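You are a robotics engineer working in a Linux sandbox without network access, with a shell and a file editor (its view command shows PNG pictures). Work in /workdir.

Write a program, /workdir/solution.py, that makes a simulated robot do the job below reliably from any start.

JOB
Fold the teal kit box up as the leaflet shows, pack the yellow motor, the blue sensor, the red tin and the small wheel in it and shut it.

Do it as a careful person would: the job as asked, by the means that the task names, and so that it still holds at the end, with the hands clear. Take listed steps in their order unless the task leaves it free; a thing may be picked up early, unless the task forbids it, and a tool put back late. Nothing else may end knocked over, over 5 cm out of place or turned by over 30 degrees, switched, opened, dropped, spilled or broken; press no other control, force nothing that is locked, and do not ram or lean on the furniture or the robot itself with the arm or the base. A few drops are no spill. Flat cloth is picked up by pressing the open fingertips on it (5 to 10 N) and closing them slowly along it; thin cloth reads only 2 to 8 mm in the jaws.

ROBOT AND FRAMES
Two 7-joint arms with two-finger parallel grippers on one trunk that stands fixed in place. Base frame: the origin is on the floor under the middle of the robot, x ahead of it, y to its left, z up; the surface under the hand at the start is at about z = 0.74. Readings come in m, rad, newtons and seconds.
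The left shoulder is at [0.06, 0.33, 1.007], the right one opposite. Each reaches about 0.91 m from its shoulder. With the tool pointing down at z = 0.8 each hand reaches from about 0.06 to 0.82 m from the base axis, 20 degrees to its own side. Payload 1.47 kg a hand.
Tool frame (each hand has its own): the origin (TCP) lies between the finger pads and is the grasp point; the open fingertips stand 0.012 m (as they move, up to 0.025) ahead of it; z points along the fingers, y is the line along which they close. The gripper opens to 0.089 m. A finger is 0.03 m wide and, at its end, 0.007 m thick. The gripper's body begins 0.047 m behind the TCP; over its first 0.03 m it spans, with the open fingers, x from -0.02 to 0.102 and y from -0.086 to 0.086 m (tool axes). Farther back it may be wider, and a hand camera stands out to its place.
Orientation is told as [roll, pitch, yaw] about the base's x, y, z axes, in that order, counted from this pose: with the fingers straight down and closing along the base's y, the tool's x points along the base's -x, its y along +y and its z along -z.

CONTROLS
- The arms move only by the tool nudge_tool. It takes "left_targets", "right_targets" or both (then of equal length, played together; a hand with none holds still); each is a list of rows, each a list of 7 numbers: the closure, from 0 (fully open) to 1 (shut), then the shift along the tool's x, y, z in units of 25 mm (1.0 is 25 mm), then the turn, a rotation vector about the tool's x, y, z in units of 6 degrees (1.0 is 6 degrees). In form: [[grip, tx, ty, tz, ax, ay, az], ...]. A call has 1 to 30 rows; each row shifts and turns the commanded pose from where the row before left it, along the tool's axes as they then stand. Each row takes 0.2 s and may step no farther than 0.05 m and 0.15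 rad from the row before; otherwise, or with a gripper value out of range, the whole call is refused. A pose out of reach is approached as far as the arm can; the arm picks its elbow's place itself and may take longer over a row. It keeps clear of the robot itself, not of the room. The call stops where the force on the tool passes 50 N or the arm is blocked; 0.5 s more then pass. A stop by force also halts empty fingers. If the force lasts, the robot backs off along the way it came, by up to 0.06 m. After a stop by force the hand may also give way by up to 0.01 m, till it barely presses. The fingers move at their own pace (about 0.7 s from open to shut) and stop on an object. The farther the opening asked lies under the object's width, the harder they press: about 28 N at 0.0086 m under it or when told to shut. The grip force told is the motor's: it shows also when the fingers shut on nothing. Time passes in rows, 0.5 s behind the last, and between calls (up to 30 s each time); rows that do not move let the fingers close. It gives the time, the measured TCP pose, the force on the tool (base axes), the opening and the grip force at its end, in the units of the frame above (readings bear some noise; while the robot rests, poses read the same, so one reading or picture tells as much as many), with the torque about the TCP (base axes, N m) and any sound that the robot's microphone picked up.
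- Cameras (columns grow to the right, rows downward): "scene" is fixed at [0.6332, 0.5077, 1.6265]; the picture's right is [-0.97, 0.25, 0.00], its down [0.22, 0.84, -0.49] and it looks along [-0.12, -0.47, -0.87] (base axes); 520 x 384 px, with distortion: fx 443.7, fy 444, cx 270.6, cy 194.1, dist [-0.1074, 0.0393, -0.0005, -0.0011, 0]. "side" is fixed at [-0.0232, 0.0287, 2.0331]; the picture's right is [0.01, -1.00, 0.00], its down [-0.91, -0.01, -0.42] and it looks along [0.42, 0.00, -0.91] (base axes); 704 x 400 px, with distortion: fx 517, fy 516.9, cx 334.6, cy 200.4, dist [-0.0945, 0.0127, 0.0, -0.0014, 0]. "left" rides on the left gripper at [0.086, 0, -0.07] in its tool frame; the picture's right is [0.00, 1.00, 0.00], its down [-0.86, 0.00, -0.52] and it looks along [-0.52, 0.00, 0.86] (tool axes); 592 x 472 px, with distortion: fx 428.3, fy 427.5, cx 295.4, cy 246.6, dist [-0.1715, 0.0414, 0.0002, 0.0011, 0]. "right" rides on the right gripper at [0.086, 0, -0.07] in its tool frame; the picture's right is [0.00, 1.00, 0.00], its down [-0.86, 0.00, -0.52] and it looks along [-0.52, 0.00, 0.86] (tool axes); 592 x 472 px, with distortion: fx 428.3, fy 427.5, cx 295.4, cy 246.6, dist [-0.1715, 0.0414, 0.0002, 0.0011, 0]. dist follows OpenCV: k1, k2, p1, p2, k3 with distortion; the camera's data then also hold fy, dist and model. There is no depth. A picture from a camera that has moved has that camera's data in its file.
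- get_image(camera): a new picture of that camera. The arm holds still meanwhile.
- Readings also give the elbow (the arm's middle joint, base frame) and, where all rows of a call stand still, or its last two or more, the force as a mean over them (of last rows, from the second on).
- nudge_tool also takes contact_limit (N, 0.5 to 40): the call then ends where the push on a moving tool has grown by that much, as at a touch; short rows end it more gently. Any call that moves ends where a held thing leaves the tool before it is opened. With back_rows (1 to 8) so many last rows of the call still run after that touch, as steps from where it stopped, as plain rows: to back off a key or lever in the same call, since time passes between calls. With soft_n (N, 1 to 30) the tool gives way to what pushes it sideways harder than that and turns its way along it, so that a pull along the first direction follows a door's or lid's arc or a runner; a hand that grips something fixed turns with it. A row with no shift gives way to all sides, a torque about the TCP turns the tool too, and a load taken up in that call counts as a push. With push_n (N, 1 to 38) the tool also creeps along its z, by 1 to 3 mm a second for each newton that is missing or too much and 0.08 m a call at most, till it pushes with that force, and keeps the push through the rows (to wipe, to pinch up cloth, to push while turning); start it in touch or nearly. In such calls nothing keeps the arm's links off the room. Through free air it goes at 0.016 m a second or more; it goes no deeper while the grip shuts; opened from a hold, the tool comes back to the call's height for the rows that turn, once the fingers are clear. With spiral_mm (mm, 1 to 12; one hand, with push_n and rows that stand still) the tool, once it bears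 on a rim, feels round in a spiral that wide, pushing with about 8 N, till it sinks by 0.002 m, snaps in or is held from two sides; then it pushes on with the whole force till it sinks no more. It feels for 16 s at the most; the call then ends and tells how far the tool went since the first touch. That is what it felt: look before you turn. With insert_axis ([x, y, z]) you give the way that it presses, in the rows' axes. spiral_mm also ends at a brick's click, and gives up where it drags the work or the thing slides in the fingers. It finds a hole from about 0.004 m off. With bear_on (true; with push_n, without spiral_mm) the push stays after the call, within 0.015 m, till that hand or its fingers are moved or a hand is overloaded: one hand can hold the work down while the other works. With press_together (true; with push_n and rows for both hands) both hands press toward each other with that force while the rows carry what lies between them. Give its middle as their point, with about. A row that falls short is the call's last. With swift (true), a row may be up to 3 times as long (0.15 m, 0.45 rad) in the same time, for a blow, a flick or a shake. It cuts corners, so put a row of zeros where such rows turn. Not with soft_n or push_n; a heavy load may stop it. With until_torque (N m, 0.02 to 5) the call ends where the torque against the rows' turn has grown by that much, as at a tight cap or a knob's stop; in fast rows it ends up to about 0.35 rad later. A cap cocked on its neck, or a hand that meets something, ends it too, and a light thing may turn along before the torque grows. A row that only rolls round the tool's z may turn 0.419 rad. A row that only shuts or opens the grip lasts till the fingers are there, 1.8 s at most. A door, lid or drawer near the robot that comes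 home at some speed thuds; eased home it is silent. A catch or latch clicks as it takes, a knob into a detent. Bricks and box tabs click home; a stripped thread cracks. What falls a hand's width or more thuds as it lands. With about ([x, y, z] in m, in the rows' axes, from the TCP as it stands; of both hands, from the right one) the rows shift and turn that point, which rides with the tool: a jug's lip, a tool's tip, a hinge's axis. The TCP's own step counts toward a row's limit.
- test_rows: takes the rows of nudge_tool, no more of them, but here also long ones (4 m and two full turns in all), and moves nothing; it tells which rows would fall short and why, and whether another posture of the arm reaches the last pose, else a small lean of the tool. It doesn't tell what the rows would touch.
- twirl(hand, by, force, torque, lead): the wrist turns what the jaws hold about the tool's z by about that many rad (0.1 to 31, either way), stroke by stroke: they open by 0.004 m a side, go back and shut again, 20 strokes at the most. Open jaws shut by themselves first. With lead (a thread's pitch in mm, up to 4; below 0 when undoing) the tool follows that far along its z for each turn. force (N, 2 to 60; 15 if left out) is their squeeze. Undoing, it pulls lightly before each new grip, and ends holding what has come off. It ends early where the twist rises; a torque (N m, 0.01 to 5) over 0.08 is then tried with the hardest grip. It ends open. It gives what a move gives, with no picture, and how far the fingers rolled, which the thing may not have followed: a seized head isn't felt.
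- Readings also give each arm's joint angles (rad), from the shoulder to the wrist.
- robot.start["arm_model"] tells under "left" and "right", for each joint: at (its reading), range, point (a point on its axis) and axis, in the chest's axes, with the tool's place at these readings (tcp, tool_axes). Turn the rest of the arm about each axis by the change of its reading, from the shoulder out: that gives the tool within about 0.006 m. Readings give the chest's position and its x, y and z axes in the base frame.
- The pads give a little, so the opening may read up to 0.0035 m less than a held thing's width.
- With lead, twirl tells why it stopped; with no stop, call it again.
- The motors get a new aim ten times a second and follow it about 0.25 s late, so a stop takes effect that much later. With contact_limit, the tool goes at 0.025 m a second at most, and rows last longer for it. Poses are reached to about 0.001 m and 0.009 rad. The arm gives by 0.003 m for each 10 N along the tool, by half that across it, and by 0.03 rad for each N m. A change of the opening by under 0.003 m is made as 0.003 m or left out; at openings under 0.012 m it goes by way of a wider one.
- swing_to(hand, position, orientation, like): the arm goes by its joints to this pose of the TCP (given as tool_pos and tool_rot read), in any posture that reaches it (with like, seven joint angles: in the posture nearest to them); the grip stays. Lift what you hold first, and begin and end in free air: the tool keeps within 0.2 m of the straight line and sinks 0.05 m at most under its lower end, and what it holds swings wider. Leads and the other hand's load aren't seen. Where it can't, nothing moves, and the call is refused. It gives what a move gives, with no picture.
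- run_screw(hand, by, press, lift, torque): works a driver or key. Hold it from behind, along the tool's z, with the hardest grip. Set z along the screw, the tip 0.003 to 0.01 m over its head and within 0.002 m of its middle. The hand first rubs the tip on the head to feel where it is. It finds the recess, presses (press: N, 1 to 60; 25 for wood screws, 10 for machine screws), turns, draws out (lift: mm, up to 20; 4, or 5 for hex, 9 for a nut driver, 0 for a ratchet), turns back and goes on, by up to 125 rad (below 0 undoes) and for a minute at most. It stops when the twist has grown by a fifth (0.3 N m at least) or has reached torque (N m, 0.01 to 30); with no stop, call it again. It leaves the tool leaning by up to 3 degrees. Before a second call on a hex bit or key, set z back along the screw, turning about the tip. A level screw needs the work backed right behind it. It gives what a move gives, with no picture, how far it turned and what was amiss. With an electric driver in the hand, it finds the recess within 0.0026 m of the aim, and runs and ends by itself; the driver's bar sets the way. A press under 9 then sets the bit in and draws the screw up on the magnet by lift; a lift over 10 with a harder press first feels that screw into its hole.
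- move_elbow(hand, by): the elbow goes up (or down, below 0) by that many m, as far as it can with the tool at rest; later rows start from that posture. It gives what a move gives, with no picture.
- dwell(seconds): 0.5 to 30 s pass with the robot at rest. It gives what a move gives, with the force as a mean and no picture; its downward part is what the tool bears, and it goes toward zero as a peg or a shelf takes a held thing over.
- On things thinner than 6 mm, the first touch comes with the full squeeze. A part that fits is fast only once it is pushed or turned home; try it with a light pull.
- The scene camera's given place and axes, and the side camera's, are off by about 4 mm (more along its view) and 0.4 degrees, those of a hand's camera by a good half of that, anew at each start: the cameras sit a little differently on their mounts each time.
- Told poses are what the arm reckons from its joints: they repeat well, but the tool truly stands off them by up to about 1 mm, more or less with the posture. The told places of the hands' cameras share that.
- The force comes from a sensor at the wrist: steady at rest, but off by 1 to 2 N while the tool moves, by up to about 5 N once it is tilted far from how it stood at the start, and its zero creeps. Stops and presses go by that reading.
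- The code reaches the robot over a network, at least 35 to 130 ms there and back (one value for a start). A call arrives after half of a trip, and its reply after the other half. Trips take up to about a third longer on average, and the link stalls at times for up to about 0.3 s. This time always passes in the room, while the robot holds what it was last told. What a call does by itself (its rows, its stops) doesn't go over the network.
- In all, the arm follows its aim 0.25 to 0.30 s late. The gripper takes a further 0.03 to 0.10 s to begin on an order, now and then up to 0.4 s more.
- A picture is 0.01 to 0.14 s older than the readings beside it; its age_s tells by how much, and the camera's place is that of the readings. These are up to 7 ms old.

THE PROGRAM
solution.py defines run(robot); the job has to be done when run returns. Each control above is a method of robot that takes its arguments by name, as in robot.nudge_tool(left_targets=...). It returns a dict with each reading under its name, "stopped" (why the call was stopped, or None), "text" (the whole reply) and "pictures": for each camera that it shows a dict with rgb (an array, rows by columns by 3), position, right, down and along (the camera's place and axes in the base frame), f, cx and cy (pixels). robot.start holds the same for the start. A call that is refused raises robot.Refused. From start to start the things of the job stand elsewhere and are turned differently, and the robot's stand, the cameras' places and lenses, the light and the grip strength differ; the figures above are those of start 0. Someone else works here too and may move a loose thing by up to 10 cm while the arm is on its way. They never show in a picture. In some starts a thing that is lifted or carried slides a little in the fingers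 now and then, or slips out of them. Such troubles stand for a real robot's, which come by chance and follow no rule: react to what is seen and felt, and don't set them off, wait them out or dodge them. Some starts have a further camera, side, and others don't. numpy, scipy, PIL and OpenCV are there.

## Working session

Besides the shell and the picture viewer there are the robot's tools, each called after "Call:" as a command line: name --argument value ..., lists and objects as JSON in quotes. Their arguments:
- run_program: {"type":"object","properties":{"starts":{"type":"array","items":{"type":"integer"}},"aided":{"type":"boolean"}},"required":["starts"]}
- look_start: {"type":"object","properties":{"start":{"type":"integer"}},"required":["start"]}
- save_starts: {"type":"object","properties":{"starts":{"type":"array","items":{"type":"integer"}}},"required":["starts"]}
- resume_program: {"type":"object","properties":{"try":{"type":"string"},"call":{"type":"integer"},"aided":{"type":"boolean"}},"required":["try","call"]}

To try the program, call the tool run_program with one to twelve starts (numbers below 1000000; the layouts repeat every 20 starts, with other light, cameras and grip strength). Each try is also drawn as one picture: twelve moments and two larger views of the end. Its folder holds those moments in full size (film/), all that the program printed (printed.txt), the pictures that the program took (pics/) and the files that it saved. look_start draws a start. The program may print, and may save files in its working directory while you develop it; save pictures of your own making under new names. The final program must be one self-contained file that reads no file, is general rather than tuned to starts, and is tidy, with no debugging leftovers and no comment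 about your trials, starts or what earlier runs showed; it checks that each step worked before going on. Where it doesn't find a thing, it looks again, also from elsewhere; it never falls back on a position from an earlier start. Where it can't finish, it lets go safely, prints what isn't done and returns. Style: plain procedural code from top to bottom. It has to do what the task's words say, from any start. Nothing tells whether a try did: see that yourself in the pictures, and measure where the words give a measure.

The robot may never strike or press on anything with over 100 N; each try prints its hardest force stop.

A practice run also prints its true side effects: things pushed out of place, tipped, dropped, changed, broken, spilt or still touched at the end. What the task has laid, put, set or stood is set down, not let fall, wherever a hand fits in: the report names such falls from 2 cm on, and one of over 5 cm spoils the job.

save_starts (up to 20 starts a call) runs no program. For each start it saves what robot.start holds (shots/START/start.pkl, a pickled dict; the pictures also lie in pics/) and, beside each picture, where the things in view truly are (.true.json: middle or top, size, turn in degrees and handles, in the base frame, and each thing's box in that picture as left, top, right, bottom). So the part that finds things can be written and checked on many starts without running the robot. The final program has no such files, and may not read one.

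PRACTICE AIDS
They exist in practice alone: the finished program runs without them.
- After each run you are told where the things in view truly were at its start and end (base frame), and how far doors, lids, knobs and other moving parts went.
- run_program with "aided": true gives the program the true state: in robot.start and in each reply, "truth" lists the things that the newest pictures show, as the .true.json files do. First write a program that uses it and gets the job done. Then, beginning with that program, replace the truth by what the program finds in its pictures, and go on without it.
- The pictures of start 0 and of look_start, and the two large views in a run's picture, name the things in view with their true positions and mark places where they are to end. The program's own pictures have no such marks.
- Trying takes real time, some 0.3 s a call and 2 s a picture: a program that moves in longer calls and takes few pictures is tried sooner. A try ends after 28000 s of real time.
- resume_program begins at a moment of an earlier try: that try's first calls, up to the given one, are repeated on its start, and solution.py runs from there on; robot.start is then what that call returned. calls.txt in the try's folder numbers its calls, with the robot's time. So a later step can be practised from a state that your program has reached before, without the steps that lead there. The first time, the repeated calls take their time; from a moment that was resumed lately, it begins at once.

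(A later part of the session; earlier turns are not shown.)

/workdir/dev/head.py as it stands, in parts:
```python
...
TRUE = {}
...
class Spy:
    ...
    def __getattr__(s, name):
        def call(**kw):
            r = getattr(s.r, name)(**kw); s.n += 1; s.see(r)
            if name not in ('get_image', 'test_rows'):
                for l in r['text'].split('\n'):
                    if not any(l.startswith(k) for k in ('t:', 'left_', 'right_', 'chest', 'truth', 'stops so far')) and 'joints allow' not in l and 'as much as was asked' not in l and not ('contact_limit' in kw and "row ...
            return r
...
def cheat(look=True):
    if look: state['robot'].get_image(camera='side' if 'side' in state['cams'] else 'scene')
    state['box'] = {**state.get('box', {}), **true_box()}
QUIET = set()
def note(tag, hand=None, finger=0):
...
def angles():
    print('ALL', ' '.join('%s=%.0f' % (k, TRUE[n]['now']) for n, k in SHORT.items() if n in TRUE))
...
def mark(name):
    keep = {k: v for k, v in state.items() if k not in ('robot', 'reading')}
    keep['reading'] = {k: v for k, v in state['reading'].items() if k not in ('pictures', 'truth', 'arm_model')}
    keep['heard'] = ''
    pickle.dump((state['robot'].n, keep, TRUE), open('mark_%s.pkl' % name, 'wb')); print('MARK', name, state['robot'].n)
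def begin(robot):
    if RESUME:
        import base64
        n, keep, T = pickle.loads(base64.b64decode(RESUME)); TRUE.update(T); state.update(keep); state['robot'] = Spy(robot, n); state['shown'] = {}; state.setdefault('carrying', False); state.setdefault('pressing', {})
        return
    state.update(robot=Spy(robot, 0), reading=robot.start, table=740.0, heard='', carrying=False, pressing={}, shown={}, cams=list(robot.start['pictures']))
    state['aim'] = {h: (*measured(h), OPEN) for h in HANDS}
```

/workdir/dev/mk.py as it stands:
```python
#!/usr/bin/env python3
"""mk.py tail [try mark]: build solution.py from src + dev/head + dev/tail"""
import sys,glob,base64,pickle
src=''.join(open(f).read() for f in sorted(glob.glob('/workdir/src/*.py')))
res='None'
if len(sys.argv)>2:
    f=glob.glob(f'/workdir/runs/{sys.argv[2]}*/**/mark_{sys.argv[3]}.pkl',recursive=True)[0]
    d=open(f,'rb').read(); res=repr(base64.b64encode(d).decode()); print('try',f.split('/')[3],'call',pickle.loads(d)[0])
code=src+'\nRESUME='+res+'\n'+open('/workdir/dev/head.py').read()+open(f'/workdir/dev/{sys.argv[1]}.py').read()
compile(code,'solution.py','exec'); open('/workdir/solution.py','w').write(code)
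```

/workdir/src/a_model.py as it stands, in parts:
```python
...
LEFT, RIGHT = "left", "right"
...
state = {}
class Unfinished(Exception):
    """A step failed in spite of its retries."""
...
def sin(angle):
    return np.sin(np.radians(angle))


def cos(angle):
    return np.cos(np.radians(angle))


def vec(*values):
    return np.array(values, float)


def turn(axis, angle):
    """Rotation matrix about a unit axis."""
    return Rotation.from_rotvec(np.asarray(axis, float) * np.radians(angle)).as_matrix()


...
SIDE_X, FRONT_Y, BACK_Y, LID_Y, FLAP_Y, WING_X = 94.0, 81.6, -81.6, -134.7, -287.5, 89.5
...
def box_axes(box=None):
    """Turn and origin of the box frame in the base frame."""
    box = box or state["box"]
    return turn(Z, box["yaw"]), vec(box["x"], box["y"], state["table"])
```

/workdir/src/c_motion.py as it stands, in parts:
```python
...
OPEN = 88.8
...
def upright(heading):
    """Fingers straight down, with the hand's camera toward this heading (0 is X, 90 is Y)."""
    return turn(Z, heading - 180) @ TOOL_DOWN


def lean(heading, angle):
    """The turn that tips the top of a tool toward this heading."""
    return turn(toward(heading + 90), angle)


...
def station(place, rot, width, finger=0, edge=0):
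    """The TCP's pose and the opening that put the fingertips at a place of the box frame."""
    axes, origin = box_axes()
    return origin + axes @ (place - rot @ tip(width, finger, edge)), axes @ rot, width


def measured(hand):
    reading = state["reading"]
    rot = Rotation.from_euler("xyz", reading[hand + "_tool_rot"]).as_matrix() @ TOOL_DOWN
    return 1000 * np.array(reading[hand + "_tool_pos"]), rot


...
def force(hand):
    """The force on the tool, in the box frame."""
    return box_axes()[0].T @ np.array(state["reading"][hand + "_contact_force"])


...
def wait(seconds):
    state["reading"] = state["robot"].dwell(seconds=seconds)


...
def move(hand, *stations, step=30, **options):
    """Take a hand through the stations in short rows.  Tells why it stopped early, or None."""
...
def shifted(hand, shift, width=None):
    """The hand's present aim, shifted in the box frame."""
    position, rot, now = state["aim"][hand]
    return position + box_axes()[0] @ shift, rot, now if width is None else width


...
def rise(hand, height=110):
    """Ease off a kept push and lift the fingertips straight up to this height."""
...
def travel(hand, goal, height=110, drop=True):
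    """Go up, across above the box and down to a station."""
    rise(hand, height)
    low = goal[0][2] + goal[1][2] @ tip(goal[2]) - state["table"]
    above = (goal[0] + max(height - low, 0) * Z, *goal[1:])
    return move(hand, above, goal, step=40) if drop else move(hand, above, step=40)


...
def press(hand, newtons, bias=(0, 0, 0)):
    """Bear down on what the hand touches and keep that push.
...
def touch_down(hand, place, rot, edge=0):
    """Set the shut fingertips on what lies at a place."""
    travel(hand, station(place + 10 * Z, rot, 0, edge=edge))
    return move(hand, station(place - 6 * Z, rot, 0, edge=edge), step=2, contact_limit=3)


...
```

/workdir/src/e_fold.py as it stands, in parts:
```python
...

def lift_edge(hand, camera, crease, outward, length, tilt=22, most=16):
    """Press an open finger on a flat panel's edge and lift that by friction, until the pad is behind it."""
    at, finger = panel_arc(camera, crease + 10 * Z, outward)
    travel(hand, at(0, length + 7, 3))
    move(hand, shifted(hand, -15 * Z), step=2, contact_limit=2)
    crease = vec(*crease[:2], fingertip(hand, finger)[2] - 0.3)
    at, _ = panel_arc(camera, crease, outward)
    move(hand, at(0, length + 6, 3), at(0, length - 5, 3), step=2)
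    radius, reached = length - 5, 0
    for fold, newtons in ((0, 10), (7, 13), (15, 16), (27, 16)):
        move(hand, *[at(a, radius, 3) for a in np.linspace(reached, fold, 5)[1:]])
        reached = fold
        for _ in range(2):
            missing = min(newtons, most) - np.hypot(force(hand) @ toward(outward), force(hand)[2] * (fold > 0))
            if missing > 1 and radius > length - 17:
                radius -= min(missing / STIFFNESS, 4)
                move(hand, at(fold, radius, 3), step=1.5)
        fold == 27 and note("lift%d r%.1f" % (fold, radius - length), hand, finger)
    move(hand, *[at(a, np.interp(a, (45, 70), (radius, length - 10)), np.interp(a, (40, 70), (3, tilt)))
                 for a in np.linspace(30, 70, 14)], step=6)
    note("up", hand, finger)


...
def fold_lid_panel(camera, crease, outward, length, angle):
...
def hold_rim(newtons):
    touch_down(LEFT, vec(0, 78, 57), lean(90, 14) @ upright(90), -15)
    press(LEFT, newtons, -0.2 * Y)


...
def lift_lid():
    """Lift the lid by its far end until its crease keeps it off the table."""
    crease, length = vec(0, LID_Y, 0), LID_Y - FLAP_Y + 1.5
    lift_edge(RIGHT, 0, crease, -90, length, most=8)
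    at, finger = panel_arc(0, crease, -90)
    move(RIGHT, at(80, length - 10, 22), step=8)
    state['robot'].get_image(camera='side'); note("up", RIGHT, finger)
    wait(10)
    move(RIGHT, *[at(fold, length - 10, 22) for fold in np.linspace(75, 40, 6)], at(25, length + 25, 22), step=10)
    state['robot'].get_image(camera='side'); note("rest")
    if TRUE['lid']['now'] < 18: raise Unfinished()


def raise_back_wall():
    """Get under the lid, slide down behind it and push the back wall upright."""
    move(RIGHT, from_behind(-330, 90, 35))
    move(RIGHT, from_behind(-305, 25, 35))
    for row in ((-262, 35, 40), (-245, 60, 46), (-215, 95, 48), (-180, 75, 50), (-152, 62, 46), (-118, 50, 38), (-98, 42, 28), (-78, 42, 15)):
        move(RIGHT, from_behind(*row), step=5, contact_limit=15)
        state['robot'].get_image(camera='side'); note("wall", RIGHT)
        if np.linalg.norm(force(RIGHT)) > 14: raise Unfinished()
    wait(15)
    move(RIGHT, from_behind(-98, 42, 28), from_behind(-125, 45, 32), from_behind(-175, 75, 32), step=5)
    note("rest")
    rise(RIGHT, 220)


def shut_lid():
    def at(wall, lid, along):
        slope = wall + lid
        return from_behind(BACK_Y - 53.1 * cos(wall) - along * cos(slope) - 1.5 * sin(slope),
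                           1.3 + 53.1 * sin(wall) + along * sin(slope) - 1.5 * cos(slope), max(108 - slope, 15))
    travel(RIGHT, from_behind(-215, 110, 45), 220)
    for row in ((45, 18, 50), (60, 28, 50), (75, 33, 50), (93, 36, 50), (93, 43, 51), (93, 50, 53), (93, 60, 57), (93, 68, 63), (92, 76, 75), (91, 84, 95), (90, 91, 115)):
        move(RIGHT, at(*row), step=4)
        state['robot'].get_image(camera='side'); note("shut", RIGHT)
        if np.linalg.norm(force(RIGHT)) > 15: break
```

Call:
resume_program --try "034_start0" --call 218 --aided true

```text
start 0: the program ran to its end; ended at 639 s after 75 calls; force stops 1, the hardest at 50 N; side effects: kit box lid is still touched; picture: runs/040_start0/film.png
truly, at the start (base frame, m): teal kit box middle [0.513, -0.012, 0.741], turned 161.0 degrees; yellow motor middle [0.362, 0.253, 0.749], turned -110.0 degrees; teal kit box inside top [0.512, -0.014, 0.743], turned 161.0 degrees; blue sensor middle [0.461, 0.3, 0.749], turned -99.0 degrees; red tin middle [0.535, 0.246, 0.749], turned -95.0 degrees; small wheel middle [0.648, 0.285, 0.749], turned -108.0 degrees; teal kit box back wall middle [0.477, -0.114, 0.741], turned to -0.0 degrees (shut 90.0, open 0.0); teal kit box right back ear middle [0.363, -0.073, 0.741], turned to 0.0 degrees (shut 90.0, open 0.0); teal kit box lid middle [0.443, -0.211, 0.741], turned to 0.0 degrees (shut 90.0, open 0.0); teal kit box right side middle [0.399, 0.028, 0.741], turned to 0.0 degrees (shut 90.0, open 0.0); teal kit box right lid wing middle [0.338, -0.178, 0.741], turned to 0.0 degrees (shut 90.0, open 0.0); teal kit box left back ear middle [0.591, -0.153, 0.741], turned to 0.0 degrees (shut 90.0, open 0.0); teal kit box left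 side middle [0.627, -0.052, 0.741], turned to 0.0 degrees (shut 90.0, open 0.0); teal kit box left lid wing middle [0.545, -0.251, 0.741], turned to 0.0 degrees (shut 90.0, open 0.0); teal kit box front wall middle [0.549, 0.09, 0.741], turned to -0.0 degrees (shut 90.0, open 0.0); teal kit box lid flap middle [0.41, -0.304, 0.741], turned to 0.0 degrees (shut 90.0, open 0.0)
truly, at the end (base frame, m): teal kit box middle [0.465, 0.179, 0.741], turned 180.0 degrees; yellow motor middle [0.357, 0.257, 0.749], turned -104.0 degrees; teal kit box inside top [0.465, 0.178, 0.743], turned 180.0 degrees; blue sensor middle [0.461, 0.3, 0.749], turned -99.0 degrees; red tin middle [0.537, 0.284, 0.749], turned -99.0 degrees; small wheel middle [0.648, 0.285, 0.749], turned -108.0 degrees; teal kit box lid flap middle [0.464, 0.03, 0.893], turned to 100.0 degrees (shut 90.0, open 0.0); teal kit box lid middle [0.464, 0.026, 0.817], turned to 74.3 degrees (shut 90.0, open 0.0); teal kit box left lid wing middle [0.553, 0.045, 0.826], turned to 90.0 degrees (shut 90.0, open 0.0); teal kit box right lid wing middle [0.374, 0.046, 0.826], turned to 88.9 degrees (shut 90.0, open 0.0); teal kit box right back ear middle [0.399, 0.102, 0.768], turned to 90.4 degrees (shut 90.0, open 0.0); teal kit box left back ear middle [0.528, 0.101, 0.768], turned to 91.1 degrees (shut 90.0, open 0.0); teal kit box back wall middle [0.464, 0.071, 0.742], turned to 1.6 degrees (shut 90.0, open 0.0); teal kit box right side middle [0.37, 0.18, 0.768], turned to 89.6 degrees (shut 90.0, open 0.0); teal kit box left side middle [0.558, 0.179, 0.768], turned to 91.0 degrees (shut 90.0, open 0.0); teal kit box wall top middle [0.465, 0.258, 0.795], turned to 78.6 degrees (shut 90.0, open 0.0)
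truly, parts that move: teal kit box back wall turns from 90 (shut) to 0 (open) degrees: -0 at the start, -0.2 to 8.8 on the way, 1.6 at the end; teal kit box right back ear turns from 90 (shut) to 0 (open) degrees: 0 at the start, 0 to 91.1 on the way, 90.4 at the end; teal kit box lid turns from 90 (shut) to 0 (open) degrees: 0 at the start, 0 to 97.1 on the way, 74.3 at the end; teal kit box right side turns from 90 (shut) to 0 (open) degrees: 0 at the start, 0 to 89.7 on the way, 89.6 at the end; teal kit box right lid wing turns from 90 (shut) to 0 (open) degrees: 0 at the start, 0 to 89 on the way, 88.9 at the end; teal kit box left back ear turns from 90 (shut) to 0 (open) degrees: 0 at the start, 0 to 92.4 on the way, 91.1 at the end; teal kit box left side turns from 90 (shut) to 0 (open) degrees: 0 at the start, 0 to 91.1 on the way, 91 at the end; teal kit box left lid wing turns from 90 (shut) to 0 (open) degrees: 0 at the start, 0 to 90.1 on the way, 90 at the end
224 hold l[ 1.4 91.4 52.1] F[-1.9  4.  33.3] o0 d(-1,-0,-0) fs=91 ns=90 ffe=90 nfe=90 fbe=91 nbe=90 fw=90 rim=79 in=100 flap=100 fwi=90 nwi=89
231 lift27 r-5.0 r[   0.3 -273.7   69.7] F[ -0.1 -10.1   3.5] o89 d(-1,-0,-0) bw=5 lid=19
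232 up r[   0.3 -183.7  135.8] F[ 0.6 -1.3  0. ] o89 d(-1,-0,-0) bw=9 lid=60
234 up r[  -0.2 -159.5  142.3] F[ 0.8 -1.3  0.5] o89 d(-1,-0,-0) lid=68
237 rest d(-1,-1,0) bw=-0 lid=34
MARK lifted 237
241 wall r[  -0.1 -273.9   25.5] F[0.5 0.1 0. ] o0 d(-1,-1,0) lid=24 flap=81
243 wall r[   0.2 -255.5   49.2] F[ 0.8  0.2 -0.2] o0 d(-1,-1,0) lid=32
245 wall r[   0.2 -225.4   83.1] F[ 0.5  0.1 -0.7] o0 d(-1,-1,0) bw=4 lid=45
247 wall r[   0.3 -190.7   63.2] F[ 1.  -0.8 -0.1] o0 d(-1,-1,0) lid=52
249 wall r[   0.5 -164.    50.9] F[ 1.2 -1.6 -0.1] o0 d(-1,-1,-0) bw=7 lid=65
251 wall r[   0.7 -138.8   43.1] F[ 0.7 -2.   1.1] o0 d(-1,-0,-0) bw=5 lid=96
253 wall r[   0.9 -139.1   42.5] F[ 0.5 -1.7  1.1] o0 d(0,1,1)
255 wall r[   1.4 -139.1   42. ] F[ 1.  -1.7  1.1] o0 d(1,1,1) bw=4
257 rest d(2,2,2) bw=0 lid=64
261 x d(0,0,0) lid=56
MARK back 261
264 rim l[ 0.7 91.2 52.7] F[-1.8  2.7 22.1] o0 d(0,0,0)
  |265 stopped in row 8 (left hand): the force on the tool passed its limit at 50 N (the readings are from after the stop); the commanded pose is now the measured one
267 shut r[  -0.7 -153.8   73.1] F[ 0.5 -0.  -0.1] o0 d(-0,98,-1) lid=40 flap=100
269 shut r[   0.1 -125.7   92.8] F[ 0.4 -0.6  0.1] o0 d(-0,98,-1) lid=56
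271 shut r[ -0.3 -96.3  97.5] F[ 0.3 -0.6  0. ] o0 d(-0,99,-1) lid=68
273 shut r[ -0.5 -64.   91.3] F[ 0.4 -0.6  0.2] o0 d(-1,112,-1) lid=74
275 shut r[ -0.5 -58.   87.8] F[ 0.3 -0.7  0. ] o0 d(-1,116,-1)
277 shut r[  0.1 -52.5  84.8] F[ 0.4 -0.6  0.1] o0 d(-1,121,-1)
279 shut r[ -0.1 -43.9  78.8] F[-0.  -0.5 -0.1] o0 d(-1,129,-1)
281 shut r[  0.5 -34.9  76.6] F[-0.9 -1.9  4.9] o0 d(-1,139,-1)
283 shut r[  2.9 -23.3  76.1] F[ 0.1 -5.  10.5] o0 d(0,149,-1)
285 shut r[ 6.2 -2.7 75.6] F[-0.4 -7.5 20.2] o0 d(3,171,-1)
ALL fs=91 ns=90 ffe=90 nfe=90 fbe=91 nbe=90 fw=90 rim=79 in=100 bw=-0 lid=74 flap=100 fwi=90 nwi=89
MARK shut 287
ALL fs=91 ns=90 ffe=90 nfe=90 fbe=91 nbe=90 fw=90 rim=79 in=100 bw=2 lid=74 flap=100 fwi=90 nwi=89
```

```bash
cd /workdir && ls runs/040_start0/pics | grep png | tr '\n' ' '; cat > dev/sheet.py <<'E'
import sys,glob
from PIL import Image
# sheet.py run cam crop(l,t,r,b) cols scale [first last]
run,cam=sys.argv[1:3]; crop=tuple(map(int,sys.argv[3].split(','))); cols=int(sys.argv[4]); sc=float(sys.argv[5])
fs=sorted(glob.glob(f'/workdir/runs/{run}*/pics/*_{cam}.png'))
if len(sys.argv)>6: fs=fs[int(sys.argv[6]):int(sys.argv[7])]
ims=[Image.open(f).crop(crop) for f in fs]; w,h=int(ims[0].width*sc),int(ims[0].height*sc)
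S=Image.new('RGB',(w*cols,h*((len(ims)+cols-1)//cols)))
for i,m in enumerate(ims): S.paste(m.resize((w,h),Image.LANCZOS),(i%cols*w,i//cols*h))
S.save('/workdir/dev/a.png'); print([f.split('/')[-1] for f in fs])
E
python3 dev/sheet.py 040 side 260,90,560,280 3 1.5 0 9
```

```text
262_side.png 279_side.png 282_side.png 286_side.png 288_side.png 290_side.png 293_side.png 295_side.png 297_side.png 299_side.png 301_side.png 308_side.png 314_side.png 316_side.png 318_side.png 320_side.png 322_side.png 324_side.png 326_side.png 329_side.png 331_side.png 333_side.png 334_side.png 341_side.png ['262_side.png', '279_side.png', '282_side.png', '286_side.png', '288_side.png', '290_side.png', '293_side.png', '295_side.png', '297_side.png']
```

View /workdir/dev/a.png

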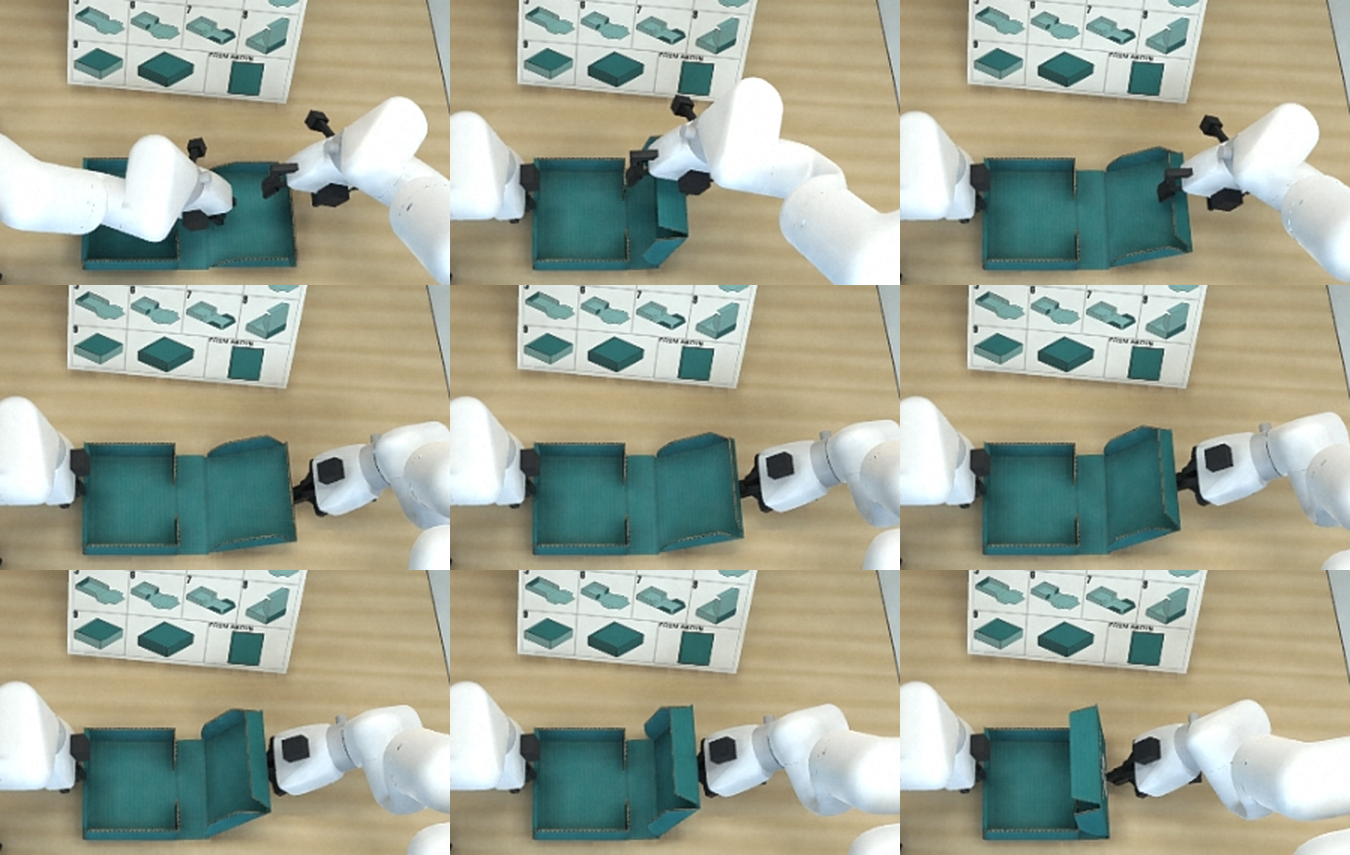

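```bash
cd /workdir
python3 - <<'E'
s=open('src/e_fold.py').read()
a=s.index('def raise_back_wall'); b=s.index('def shut_lid')
s=s[:a]+'''def raise_back_wall():
    """With one finger under the lid's root and the hand beside the lid, push the back wall upright."""
    def at(angle, radius, tilt=33):
        place = vec(72, BACK_Y - radius * cos(angle), 1.3 + radius * sin(angle))
        return station(place, lean(-90, tilt) @ upright(-90), OPEN, 1, -15)
    travel(RIGHT, at(6, 205), 170)
    move(RIGHT, at(15, 68), step=8)
    state['robot'].get_image(camera='side'); note("root", RIGHT, 1)
    for angle in (25, 35, 45, 55, 65, 75, 85, 95, 104):
        move(RIGHT, at(angle - 5, 66), at(angle, 66), step=3)
        state['robot'].get_image(camera='side'); note("wall", RIGHT, 1)
        if np.linalg.norm(force(RIGHT)) > 18: break
    wait(15)
    note("held", RIGHT, 1)
    move(RIGHT, *[at(a, 66) for a in np.linspace(angle, 45, 10)], at(35, 100), step=5)
    state['robot'].get_image(camera='side'); note("rest")


'''+s[b:]
open('src/e_fold.py','w').write(s)
E
cat > dev/t3.py <<'E'
def run(robot):
    begin(robot)
    raise_back_wall(); mark('back'); angles()
E
python3 dev/mk.py t3 040 lifted
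```

```text
try 040_start0 call 237
```

Call:
resume_program --try "040_start0" --call 237 --aided true

```text
start 0: the program ran to its end; ended at 586 s after 25 calls; force stops 0; side effects: kit box roll is still touched; picture: runs/041_start0/film.png
truly, at the start (base frame, m): teal kit box middle [0.513, -0.012, 0.741], turned 161.0 degrees; yellow motor middle [0.362, 0.253, 0.749], turned -110.0 degrees; teal kit box inside top [0.512, -0.014, 0.743], turned 161.0 degrees; blue sensor middle [0.461, 0.3, 0.749], turned -99.0 degrees; red tin middle [0.535, 0.246, 0.749], turned -95.0 degrees; small wheel middle [0.648, 0.285, 0.749], turned -108.0 degrees; teal kit box back wall middle [0.477, -0.114, 0.741], turned to -0.0 degrees (shut 90.0, open 0.0); teal kit box right back ear middle [0.363, -0.073, 0.741], turned to 0.0 degrees (shut 90.0, open 0.0); teal kit box lid middle [0.443, -0.211, 0.741], turned to 0.0 degrees (shut 90.0, open 0.0); teal kit box right side middle [0.399, 0.028, 0.741], turned to 0.0 degrees (shut 90.0, open 0.0); teal kit box right lid wing middle [0.338, -0.178, 0.741], turned to 0.0 degrees (shut 90.0, open 0.0); teal kit box left back ear middle [0.591, -0.153, 0.741], turned to 0.0 degrees (shut 90.0, open 0.0); teal kit box left side middle [0.627, -0.052, 0.741], turned to 0.0 degrees (shut 90.0, open 0.0); teal kit box left lid wing middle [0.545, -0.251, 0.741], turned to 0.0 degrees (shut 90.0, open 0.0); teal kit box front wall middle [0.549, 0.09, 0.741], turned to -0.0 degrees (shut 90.0, open 0.0); teal kit box lid flap middle [0.41, -0.304, 0.741], turned to 0.0 degrees (shut 90.0, open 0.0)
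truly, at the end (base frame, m): teal kit box middle [0.466, 0.001, 0.741], turned -179.0 degrees; yellow motor middle [0.362, 0.253, 0.749], turned -110.0 degrees; teal kit box inside top [0.466, -0.001, 0.743], turned -179.0 degrees; blue sensor middle [0.461, 0.3, 0.749], turned -99.0 degrees; red tin middle [0.535, 0.246, 0.749], turned -95.0 degrees; small wheel middle [0.648, 0.285, 0.749], turned -108.0 degrees; teal kit box wall top middle [0.465, 0.078, 0.795], turned to 79.2 degrees (shut 90.0, open 0.0); teal kit box front wall middle [0.465, 0.082, 0.768], turned to 90.5 degrees (shut 90.0, open 0.0); teal kit box inner wall middle [0.465, 0.075, 0.77], turned to 99.9 degrees (shut 90.0, open 0.0); teal kit box left lid wing middle [0.556, -0.096, 0.862], turned to 89.9 degrees (shut 90.0, open 0.0); teal kit box left back ear middle [0.531, -0.076, 0.767], turned to 91.3 degrees (shut 90.0, open 0.0); teal kit box left side middle [0.559, 0.001, 0.768], turned to 91.0 degrees (shut 90.0, open 0.0); teal kit box right side middle [0.372, 0.0, 0.768], turned to 89.6 degrees (shut 90.0, open 0.0); teal kit box lid middle [0.467, -0.117, 0.858], turned to 39.1 degrees (shut 90.0, open 0.0); teal kit box back wall middle [0.467, -0.098, 0.762], turned to 49.5 degrees (shut 90.0, open 0.0); teal kit box right back ear middle [0.402, -0.078, 0.768], turned to 90.1 degrees (shut 90.0, open 0.0)
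truly, parts that move: teal kit box back wall turns from 90 (shut) to 0 (open) degrees: -0 at the start, -0.2 to 90.5 on the way, 49.5 at the end; teal kit box right back ear turns from 90 (shut) to 0 (open) degrees: 0 at the start, 0 to 90.1 on the way, 90.1 at the end; teal kit box lid turns from 90 (shut) to 0 (open) degrees: 0 at the start, 0 to 68.3 on the way, 39.1 at the end; teal kit box right side turns from 90 (shut) to 0 (open) degrees: 0 at the start, 0 to 89.7 on the way, 89.6 at the end; teal kit box right lid wing turns from 90 (shut) to 0 (open) degrees: 0 at the start, 0 to 88.9 on the way, 88.9 at the end; teal kit box left back ear turns from 90 (shut) to 0 (open) degrees: 0 at the start, 0 to 91.4 on the way, 91.3 at the end; teal kit box left side turns from 90 (shut) to 0 (open) degrees: 0 at the start, 0 to 91.1 on the way, 91 at the end; teal kit box left lid wing turns from 90 (shut) to 0 (open) degrees: 0 at the start, 0 to 90 on the way, 89.9 at the end
241 root r[  72.8 -159.    10.8] F[ 0.8 -0.9 -0.1] o88 d(-1,-1,0) fs=91 ns=90 ffe=90 nfe=90 fbe=91 nbe=90 fw=90 rim=79 in=100 bw=5 lid=56 flap=100 fwi=90 nwi=89
243 wall r[  72.3 -155.5   20.1] F[-0.1 -2.8 -1.4] o89 d(-1,-1,0) TILT1 bw=9 lid=53
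245 wall r[  72.9 -151.    29.9] F[ 0.4 -4.8 -0.7] o89 d(-1,-1,0) TILT2 bw=15 lid=56
247 wall r[  72.6 -142.6   39.5] F[ 0.8 -3.9 -0.4] o89 d(-0,-1,0) TILT1 bw=29
249 wall r[  72.6 -133.7   46.9] F[ 1.1 -3.  -0.6] o89 d(-0,-1,0) TILT1 bw=40
251 wall r[  72.7 -122.9   52.5] F[ 0.4 -2.9 -0.1] o89 d(-0,-1,0) bw=52
253 wall r[  72.6 -111.2   57. ] F[ 0.8 -2.3  0.6] o89 d(-0,-1,0) bw=64
255 wall r[ 72.  -99.1  59.3] F[ 1.1 -1.9  1. ] o89 d(-0,-1,0) bw=74 lid=54
257 wall r[ 72.3 -88.   59.3] F[ 1.2 -1.7  1.3] o89 d(-0,-1,0) bw=83
259 wall r[ 72.5 -78.9  58.1] F[ 0.1 -3.5  1.8] o89 d(-0,-0,-0) bw=90 lid=56
260 held r[ 72.8 -78.5  58.2] F[ 0.5 -2.9  1.5] o89 d(0,-1,0)
262 rest d(0,-1,0) bw=50 lid=39
MARK back 262
ALL fs=91 ns=90 ffe=90 nfe=90 fbe=91 nbe=90 fw=90 rim=79 in=100 bw=50 lid=39 flap=100 fwi=90 nwi=89
```

```bash
cd /workdir
python3 - <<'E'
s=open('src/e_fold.py').read()
a=s.index('def shut_lid')
s=s[:a]+'''def shut_lid():
    def at(wall, lid, along):
        slope = wall + lid
        tilt = np.interp(slope, (130, 175), (33, 12))
        place = vec(72, BACK_Y - 53.1 * cos(wall) - along * cos(slope) - 1.5 * sin(slope),
                    1.3 + 53.1 * sin(wall) + along * sin(slope) - 1.5 * cos(slope))
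        return station(place, lean(-90, tilt) @ upright(-90), OPEN, 1, -15 if slope + tilt < 180 else 15)
    move(RIGHT, at(40, 39, 22))
    for row in ((55, 50, 20), (70, 55, 20), (85, 55, 20), (92, 57, 24), (92, 63, 30), (92, 70, 10), (92, 76, 16), (91, 82, 26), (91, 86, 45), (90, 90, 70), (90, 93, 100)):
        move(RIGHT, at(*row), step=3)
        state['robot'].get_image(camera='side'); note("shut", RIGHT, 1)
        if np.linalg.norm(force(RIGHT)) > 15: break
'''
open('src/e_fold.py','w').write(s)
E
cat > dev/t3.py <<'E'
def run(robot):
    begin(robot)
    shut_lid(); state['robot'].get_image(camera='side'); angles(); wait(10); mark('shut')
    move(RIGHT, shifted(RIGHT, 20 * Z), step=2); cheat(); angles()
    rise(RIGHT); rise(LEFT); wait(10); cheat(); angles()
E
python3 dev/mk.py t3 041 back
```

```text
try 041_start0 call 262
```

Call:
resume_program --try "041_start0" --call 262 --aided true

```text
start 0: the program ran to its end; ended at 637 s after 32 calls; force stops 0; side effects: kit box lid is still touched; picture: runs/042_start0/film.png
truly, at the start (base frame, m): teal kit box middle [0.513, -0.012, 0.741], turned 161.0 degrees; yellow motor middle [0.362, 0.253, 0.749], turned -110.0 degrees; teal kit box inside top [0.512, -0.014, 0.743], turned 161.0 degrees; blue sensor middle [0.461, 0.3, 0.749], turned -99.0 degrees; red tin middle [0.535, 0.246, 0.749], turned -95.0 degrees; small wheel middle [0.648, 0.285, 0.749], turned -108.0 degrees; teal kit box back wall middle [0.477, -0.114, 0.741], turned to -0.0 degrees (shut 90.0, open 0.0); teal kit box right back ear middle [0.363, -0.073, 0.741], turned to 0.0 degrees (shut 90.0, open 0.0); teal kit box lid middle [0.443, -0.211, 0.741], turned to 0.0 degrees (shut 90.0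, open 0.0); teal kit box right side middle [0.399, 0.028, 0.741], turned to 0.0 degrees (shut 90.0, open 0.0); teal kit box right lid wing middle [0.338, -0.178, 0.741], turned to 0.0 degrees (shut 90.0, open 0.0); teal kit box left back ear middle [0.591, -0.153, 0.741], turned to 0.0 degrees (shut 90.0, open 0.0); teal kit box left side middle [0.627, -0.052, 0.741], turned to 0.0 degrees (shut 90.0, open 0.0); teal kit box left lid wing middle [0.545, -0.251, 0.741], turned to 0.0 degrees (shut 90.0, open 0.0); teal kit box front wall middle [0.549, 0.09, 0.741], turned to -0.0 degrees (shut 90.0, open 0.0); teal kit box lid flap middle [0.41, -0.304, 0.741], turned to 0.0 degrees (shut 90.0, open 0.0)
truly, at the end (base frame, m): teal kit box middle [0.466, 0.0, 0.741], turned -179.0 degrees; yellow motor middle [0.362, 0.253, 0.749], turned -110.0 degrees; blue sensor middle [0.461, 0.3, 0.749], turned -99.0 degrees; red tin middle [0.535, 0.246, 0.749], turned -95.0 degrees; small wheel middle [0.648, 0.285, 0.749], turned -108.0 degrees; teal kit box lid flap middle [0.465, 0.06, 0.833], turned to 99.4 degrees (shut 90.0, open 0.0); teal kit box left lid wing middle [0.556, -0.003, 0.807], turned to 89.9 degrees (shut 90.0, open 0.0); teal kit box wall top middle [0.465, 0.079, 0.795], turned to 79.2 degrees (shut 90.0, open 0.0); teal kit box left side middle [0.56, 0.002, 0.768], turned to 91.0 degrees (shut 90.0, open 0.0); teal kit box inner wall middle [0.465, 0.075, 0.77], turned to 99.9 degrees (shut 90.0, open 0.0); teal kit box front wall middle [0.465, 0.082, 0.768], turned to 89.6 degrees (shut 90.0, open 0.0); teal kit box lid middle [0.466, -0.015, 0.824], turned to 71.8 degrees (shut 90.0, open 0.0); teal kit box right lid wing middle [0.376,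 -0.005, 0.807], turned to 88.7 degrees (shut 90.0, open 0.0); teal kit box left back ear middle [0.531, -0.077, 0.767], turned to 89.8 degrees (shut 90.0, open 0.0); teal kit box right side middle [0.372, -0.001, 0.768], turned to 89.6 degrees (shut 90.0, open 0.0); teal kit box back wall middle [0.467, -0.083, 0.768], turned to 85.2 degrees (shut 90.0, open 0.0)
truly, parts that move: teal kit box back wall turns from 90 (shut) to 0 (open) degrees: -0 at the start, -0 to 90.5 on the way, 85.2 at the end; teal kit box right back ear turns from 90 (shut) to 0 (open) degrees: 0 at the start, 0 to 90.1 on the way, 90.1 at the end; teal kit box lid turns from 90 (shut) to 0 (open) degrees: 0 at the start, 0 to 92.2 on the way, 71.8 at the end; teal kit box right side turns from 90 (shut) to 0 (open) degrees: 0 at the start, 0 to 89.7 on the way, 89.6 at the end; teal kit box right lid wing turns from 90 (shut) to 0 (open) degrees: 0 at the start, 0 to 88.9 on the way, 88.7 at the end; teal kit box left back ear turns from 90 (shut) to 0 (open) degrees: 0 at the start, 0 to 91.3 on the way, 89.8 at the end; teal kit box left side turns from 90 (shut) to 0 (open) degrees: 0 at the start, 0 to 91.1 on the way, 91 at the end; teal kit box left lid wing turns from 90 (shut) to 0 (open) degrees: 0 at the start, 0 to 90 on the way, 89.9 at the end
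265 shut r[  72.4 -119.9   56.4] F[ 0.4 -0.9  0.5] o89 d(0,-1,0) fs=91 ns=90 ffe=90 nfe=90 fbe=91 nbe=90 fw=90 rim=79 in=100 bw=60 lid=39 flap=100 fwi=90 nwi=89
267 shut r[  72.5 -100.8   59.8] F[-0.1 -1.   0.6] o89 d(0,-1,0) bw=76
269 shut r[ 72.  -83.8  61.4] F[ 0.2 -1.3  0.4] o89 d(0,-1,0) bw=90 lid=45
271 shut r[ 72.7 -73.1  62.5] F[-0.1 -2.7  1.7] o89 d(0,-1,0) lid=60
273 shut r[ 72.7 -66.3  63.7] F[ 0.2 -1.7  1.7] o89 d(0,-1,0) lid=65
275 shut r[ 72.7 -55.6  64.3] F[ 0.3 -2.   1.9] o89 d(0,-1,0) lid=71
277 shut r[ 71.9 -50.2  64.7] F[-0.  -3.8  3.1] o89 d(0,-1,0) lid=74
279 shut r[ 71.9 -40.   63.9] F[-0.8 -2.6  3.1] o89 d(0,-1,0) lid=79
281 shut r[ 72.2 -20.5  62.3] F[-0.1 -1.7  1.6] o89 d(0,-1,0) lid=86
283 shut r[72.1  4.  60.1] F[-0.2 -1.   1.4] o89 d(0,-1,0) lid=89
285 shut r[72.4 34.6 55.2] F[-0.4 -0.2  0.9] o89 d(0,-1,0) lid=92
ALL fs=91 ns=90 ffe=90 nfe=90 fbe=91 nbe=90 fw=90 rim=79 in=100 bw=90 lid=92 flap=99 fwi=90 nwi=89
MARK shut 287
ALL fs=91 ns=90 ffe=90 nfe=90 fbe=91 nbe=90 fw=90 rim=79 in=100 bw=90 lid=84 flap=99 fwi=90 nwi=89
ALL fs=91 ns=90 ffe=90 nfe=90 fbe=90 nbe=90 fw=90 rim=79 in=100 bw=90 lid=72 flap=99 fwi=90 nwi=89
```

```bash
cd /workdir
python3 - <<'E'
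s=open('src/e_fold.py').read()
s=s.replace("touch_down(LEFT, vec(0, 78, 57), lean(90, 14) @ upright(90), -15)\n    press(LEFT, newtons, -0.2 * Y)","touch_down(LEFT, vec(0, 76, 59), lean(90, 22) @ upright(90), -15)\n    press(LEFT, newtons, -0.25 * Y)")
s=s.replace("    if TRUE['lid']['now'] < 18: raise Unfinished()\n","    if TRUE['lid']['now'] < 18: angles(); raise Unfinished()\n")
s=s.replace('''    for angle in (25, 35, 45, 55, 65, 75, 85, 95, 104):
        move(RIGHT, at(angle - 5, 66), at(angle, 66), step=3)''','''    for angle in (44, 74, 104):
        move(RIGHT, *[at(a, 66) for a in np.linspace(angle - 25, angle, 6)], step=3)''')
a=s.index('def shut_lid')
s=s[:a]+'''def shut_lid():
    def at(wall, tilt, along=20, depth=0):
        hinge = vec(0, BACK_Y - 53.1 * cos(wall), 1.3 + 53.1 * sin(wall))
        place = hinge + turn(X, tilt) @ vec(0, along, 2 - depth)
        return station(place, lean(-90, tilt) @ upright(-90), 0, edge=-15)

    def flap(y):
        return station(vec(0, y, 63), upright(90), 0, edge=-15)
    def see(tag, hand):
        state['robot'].get_image(camera='side'); note(tag, hand)
    travel(RIGHT, at(25, 35, 15), 100)
    move(RIGHT, *[at(wall, 35) for wall in np.linspace(35, 90, 12)], step=4); see('upright', RIGHT)
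    press(RIGHT, 18, 0.15 * Y); see('press', RIGHT)
    rise(LEFT, 66)
    move(LEFT, station(vec(0, 120, 66), lean(90, 22) @ upright(90), 0, edge=-15), flap(115)); see('ready', LEFT)

    def roll(angle):
        position, rot, width = state["aim"][RIGHT]
        axes, origin = box_axes()
        pivot = origin + axes @ vec(0, BACK_Y, 56) + position - measured(RIGHT)[0]
        rolled = axes @ turn(X, -angle) @ axes.T
        move(RIGHT, (pivot + rolled @ (position - pivot), rolled @ rot, width), step=1)
    print('aim-meas', state['aim'][RIGHT][0] - measured(RIGHT)[0])
    roll(13); see('rolled', RIGHT)
    for y in (90, 80, 70):
        move(LEFT, flap(y), step=3); see('flap', LEFT)
    roll(6); see('rolled', RIGHT)
    roll(6); see('rolled', RIGHT); note('l', LEFT)
    move(LEFT, flap(100), step=3); see('off', LEFT)
    roll(12); see('rolled', RIGHT)
'''
open('src/e_fold.py','w').write(s)
E
cat > dev/t3.py <<'E'
def run(robot):
    begin(robot); state['pressing'][LEFT] = vec(-0.3, 0.36, -1); QUIET.update(['up'])
    fold_lid_panel(0, vec(0, FLAP_Y, 0), -90, 44.5, 97); cheat(); mark('flap')
    hold_rim(30); note('hold', LEFT)
    lift_lid(); mark('lifted')
    raise_back_wall(); mark('back')
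    shut_lid(); angles(); wait(3); mark('shut')
    rise(RIGHT); rise(LEFT); wait(10); cheat(); angles()
E
python3 dev/mk.py t3 034 wings
```

```text
try 034_start0 call 201
```

Call:
resume_program --try "034_start0" --call 201 --aided true

```text
start 0: the program crashed; ended at 548 s after 41 calls; force stops 1, the hardest at 50 N; side effects: kit box front is still touched; kit box roll is still touched; picture: runs/043_start0/film.png
truly, at the start (base frame, m): teal kit box middle [0.513, -0.012, 0.741], turned 161.0 degrees; yellow motor middle [0.362, 0.253, 0.749], turned -110.0 degrees; teal kit box inside top [0.512, -0.014, 0.743], turned 161.0 degrees; blue sensor middle [0.461, 0.3, 0.749], turned -99.0 degrees; red tin middle [0.535, 0.246, 0.749], turned -95.0 degrees; small wheel middle [0.648, 0.285, 0.749], turned -108.0 degrees; teal kit box back wall middle [0.477, -0.114, 0.741], turned to -0.0 degrees (shut 90.0, open 0.0); teal kit box right back ear middle [0.363, -0.073, 0.741], turned to 0.0 degrees (shut 90.0, open 0.0); teal kit box lid middle [0.443, -0.211, 0.741], turned to 0.0 degrees (shut 90.0, open 0.0); teal kit box right side middle [0.399, 0.028, 0.741], turned to 0.0 degrees (shut 90.0, open 0.0); teal kit box right lid wing middle [0.338, -0.178, 0.741], turned to 0.0 degrees (shut 90.0, open 0.0); teal kit box left back ear middle [0.591, -0.153, 0.741], turned to 0.0 degrees (shut 90.0, open 0.0); teal kit box left side middle [0.627, -0.052, 0.741], turned to 0.0 degrees (shut 90.0, open 0.0); teal kit box left lid wing middle [0.545, -0.251, 0.741], turned to 0.0 degrees (shut 90.0, open 0.0); teal kit box front wall middle [0.549, 0.09, 0.741], turned to -0.0 degrees (shut 90.0, open 0.0); teal kit box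 lid flap middle [0.41, -0.304, 0.741], turned to 0.0 degrees (shut 90.0, open 0.0)
truly, at the end (base frame, m): teal kit box middle [0.465, 0.0, 0.741], turned -180.0 degrees; yellow motor middle [0.362, 0.253, 0.749], turned -110.0 degrees; teal kit box inside top [0.465, -0.002, 0.743], turned -180.0 degrees; blue sensor middle [0.461, 0.3, 0.749], turned -99.0 degrees; red tin middle [0.535, 0.246, 0.749], turned -95.0 degrees; small wheel middle [0.648, 0.285, 0.749], turned -108.0 degrees; teal kit box wall top middle [0.465, 0.078, 0.795], turned to 79.0 degrees (shut 90.0, open 0.0); teal kit box front wall middle [0.465, 0.081, 0.768], turned to 90.5 degrees (shut 90.0, open 0.0); teal kit box inner wall middle [0.465, 0.074, 0.77], turned to 100.1 degrees (shut 90.0, open 0.0); teal kit box left front ear middle [0.529, 0.078, 0.767], turned to 90.1 degrees (shut 90.0, open 0.0); teal kit box right front ear middle [0.4, 0.078, 0.768], turned to 90.1 degrees (shut 90.0, open 0.0); teal kit box lid flap middle [0.466, -0.305, 0.756], turned to 39.7 degrees (shut 90.0, open 0.0); teal kit box lid middle [0.466, -0.211, 0.742], turned to -0.1 degrees (shut 90.0, open 0.0); teal kit box left lid wing middle [0.556, -0.214, 0.762], turned to 90.0 degrees (shut 90.0, open 0.0); teal kit box right lid wing middle [0.376, -0.215, 0.762], turned to 88.9 degrees (shut 90.0, open 0.0); teal kit box left side middle [0.559, 0.0, 0.768], turned to 91.1 degrees (shut 90.0, open 0.0)
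truly, parts that move: teal kit box back wall turns from 90 (shut) to 0 (open) degrees: -0 at the start, -0.4 to 0.4 on the way, 0 at the end; teal kit box right back ear turns from 90 (shut) to 0 (open) degrees: 0 at the start, -13.1 to 158.1 on the way, 90.1 at the end; teal kit box lid turns from 90 (shut) to 0 (open) degrees: 0 at the start, -0.1 to 0.3 on the way, -0.1 at the end; teal kit box right side turns from 90 (shut) to 0 (open) degrees: 0 at the start, 0 to 89.9 on the way, 89.7 at the end; teal kit box right lid wing turns from 90 (shut) to 0 (open) degrees: 0 at the start, 0 to 148.8 on the way, 88.9 at the end; teal kit box left back ear turns from 90 (shut) to 0 (open) degrees: 0 at the start, -25.6 to 160.7 on the way, 91.3 at the end; teal kit box left side turns from 90 (shut) to 0 (open) degrees: 0 at the start, 0 to 91.3 on the way, 91.1 at the end; teal kit box left lid wing turns from 90 (shut) to 0 (open) degrees: 0 at the start, 0 to 150.5 on the way, 90 at the end
211 lift27 r-9.9 r[  -1.3 -328.1   15.8] F[  0.5 -15.2   1.9] o89 d(-0,0,0) fs=91 ns=90 ffe=90 nfe=90 fbe=91 nbe=90 fw=90 rim=79 in=100 flap=21 fwi=90 nwi=89
214 over 97 2.5 r[  -0.9 -284.8   36.3] F[ 0.7 -2.4 -0.6] o38 d(-0,1,-0) flap=93
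216 over 99 0.9 r[  -0.7 -283.8   36.4] F[ 0.3 -2.4  0.4] o35 d(-0,1,-0) flap=95
217 over r[  -0.8 -283.7   36.4] F[ 0.3 -2.4  0.6] o35 d(-1,1,0)
219 rest d(-1,1,0) flap=56
MARK flap 220
226 hold l[ 1.6 88.9 51.3] F[-2.8  5.2 33.4] o0 d(-0,-0,-0)
236 lift27 r-17.0 r[   0.  -257.4   71.8] F[ 0.2 -0.5  0.1] o88 d(-0,-0,-0) flap=40
242 rest d(-0,-1,-0)
ALL fs=91 ns=90 ffe=90 nfe=90 fbe=91 nbe=90 fw=90 rim=79 in=100 bw=0 lid=-0 flap=40 fwi=90 nwi=89
Traceback (most recent call last):
  File "solution.py", line 764, in run
    lift_lid(); mark('lifted')
    ~~~~~~~~^^
  File "solution.py", line 651, in lift_lid
    if TRUE['lid']['now'] < 18: angles(); raise Unfinished()
                                          ^^^^^^^^^^^^^^^^^^
<run_path>.Unfinished
```

```bash
cd /workdir && tail -32 runs/043_start0/calls.txt | cut -c1-200
```

```text
211 464.8 s nudge_tool
212 468.1 s nudge_tool
213 472.2 s nudge_tool
214 475.8 s dwell
215 476.8 s nudge_tool
216 480.3 s dwell
217 495.9 s dwell
218 498.4 s nudge_tool
219 499.8 s nudge_tool
220 499.9 s get_image
221 501.6 s nudge_tool
222 503.4 s nudge_tool
223 504.4 s nudge_tool
224 508.0 s nudge_tool
225 510.2 s nudge_tool
226 512.0 s nudge_tool
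227 513.8 s nudge_tool
228 515.0 s nudge_tool
229 517.0 s nudge_tool
230 518.4 s nudge_tool
231 519.6 s nudge_tool
232 520.7 s nudge_tool
233 522.1 s nudge_tool
234 523.3 s nudge_tool
235 524.7 s nudge_tool
236 526.0 s nudge_tool
237 532.2 s nudge_tool
238 533.6 s nudge_tool
239 533.6 s get_image
240 544.2 s dwell
241 548.4 s nudge_tool
242 548.4 s get_image
```

```bash
cd /workdir && python3 - <<'E'
s=open('src/e_fold.py').read()
s=s.replace('tilt=22, most=16):','tilt=22, most=16, clear=7):').replace('travel(hand, at(0, length + 7, 3))','travel(hand, at(0, length + clear, 3))')
s=s.replace('move(hand, at(0, length + 6, 3), at(0, length - 5, 3), step=2)','move(hand, at(0, length + clear - 1, 3), at(0, length - 5, 3), step=2)')
s=s.replace('length, most=8)','length, most=8, clear=40)')
open('src/e_fold.py','w').write(s)
s=open('dev/head.py').read()
s=s.replace("and 'push_n' not in kw: print","and ('push_n' not in kw or 'limit' in l): print")
open('dev/head.py','w').write(s)
E
cat > dev/t3.py <<'E'
def run(robot):
    begin(robot); QUIET.update(['up']); note('l', LEFT); print(state['pressing'])
    hold_rim(30); note('hold', LEFT)
    lift_lid(); mark('lifted')
    raise_back_wall(); mark('back')
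    shut_lid(); angles(); wait(3); mark('shut')
    rise(RIGHT); rise(LEFT); wait(10); cheat(); angles()
E
python3 dev/mk.py t3 043 flap
```

```text
try 043_start0 call 220
```

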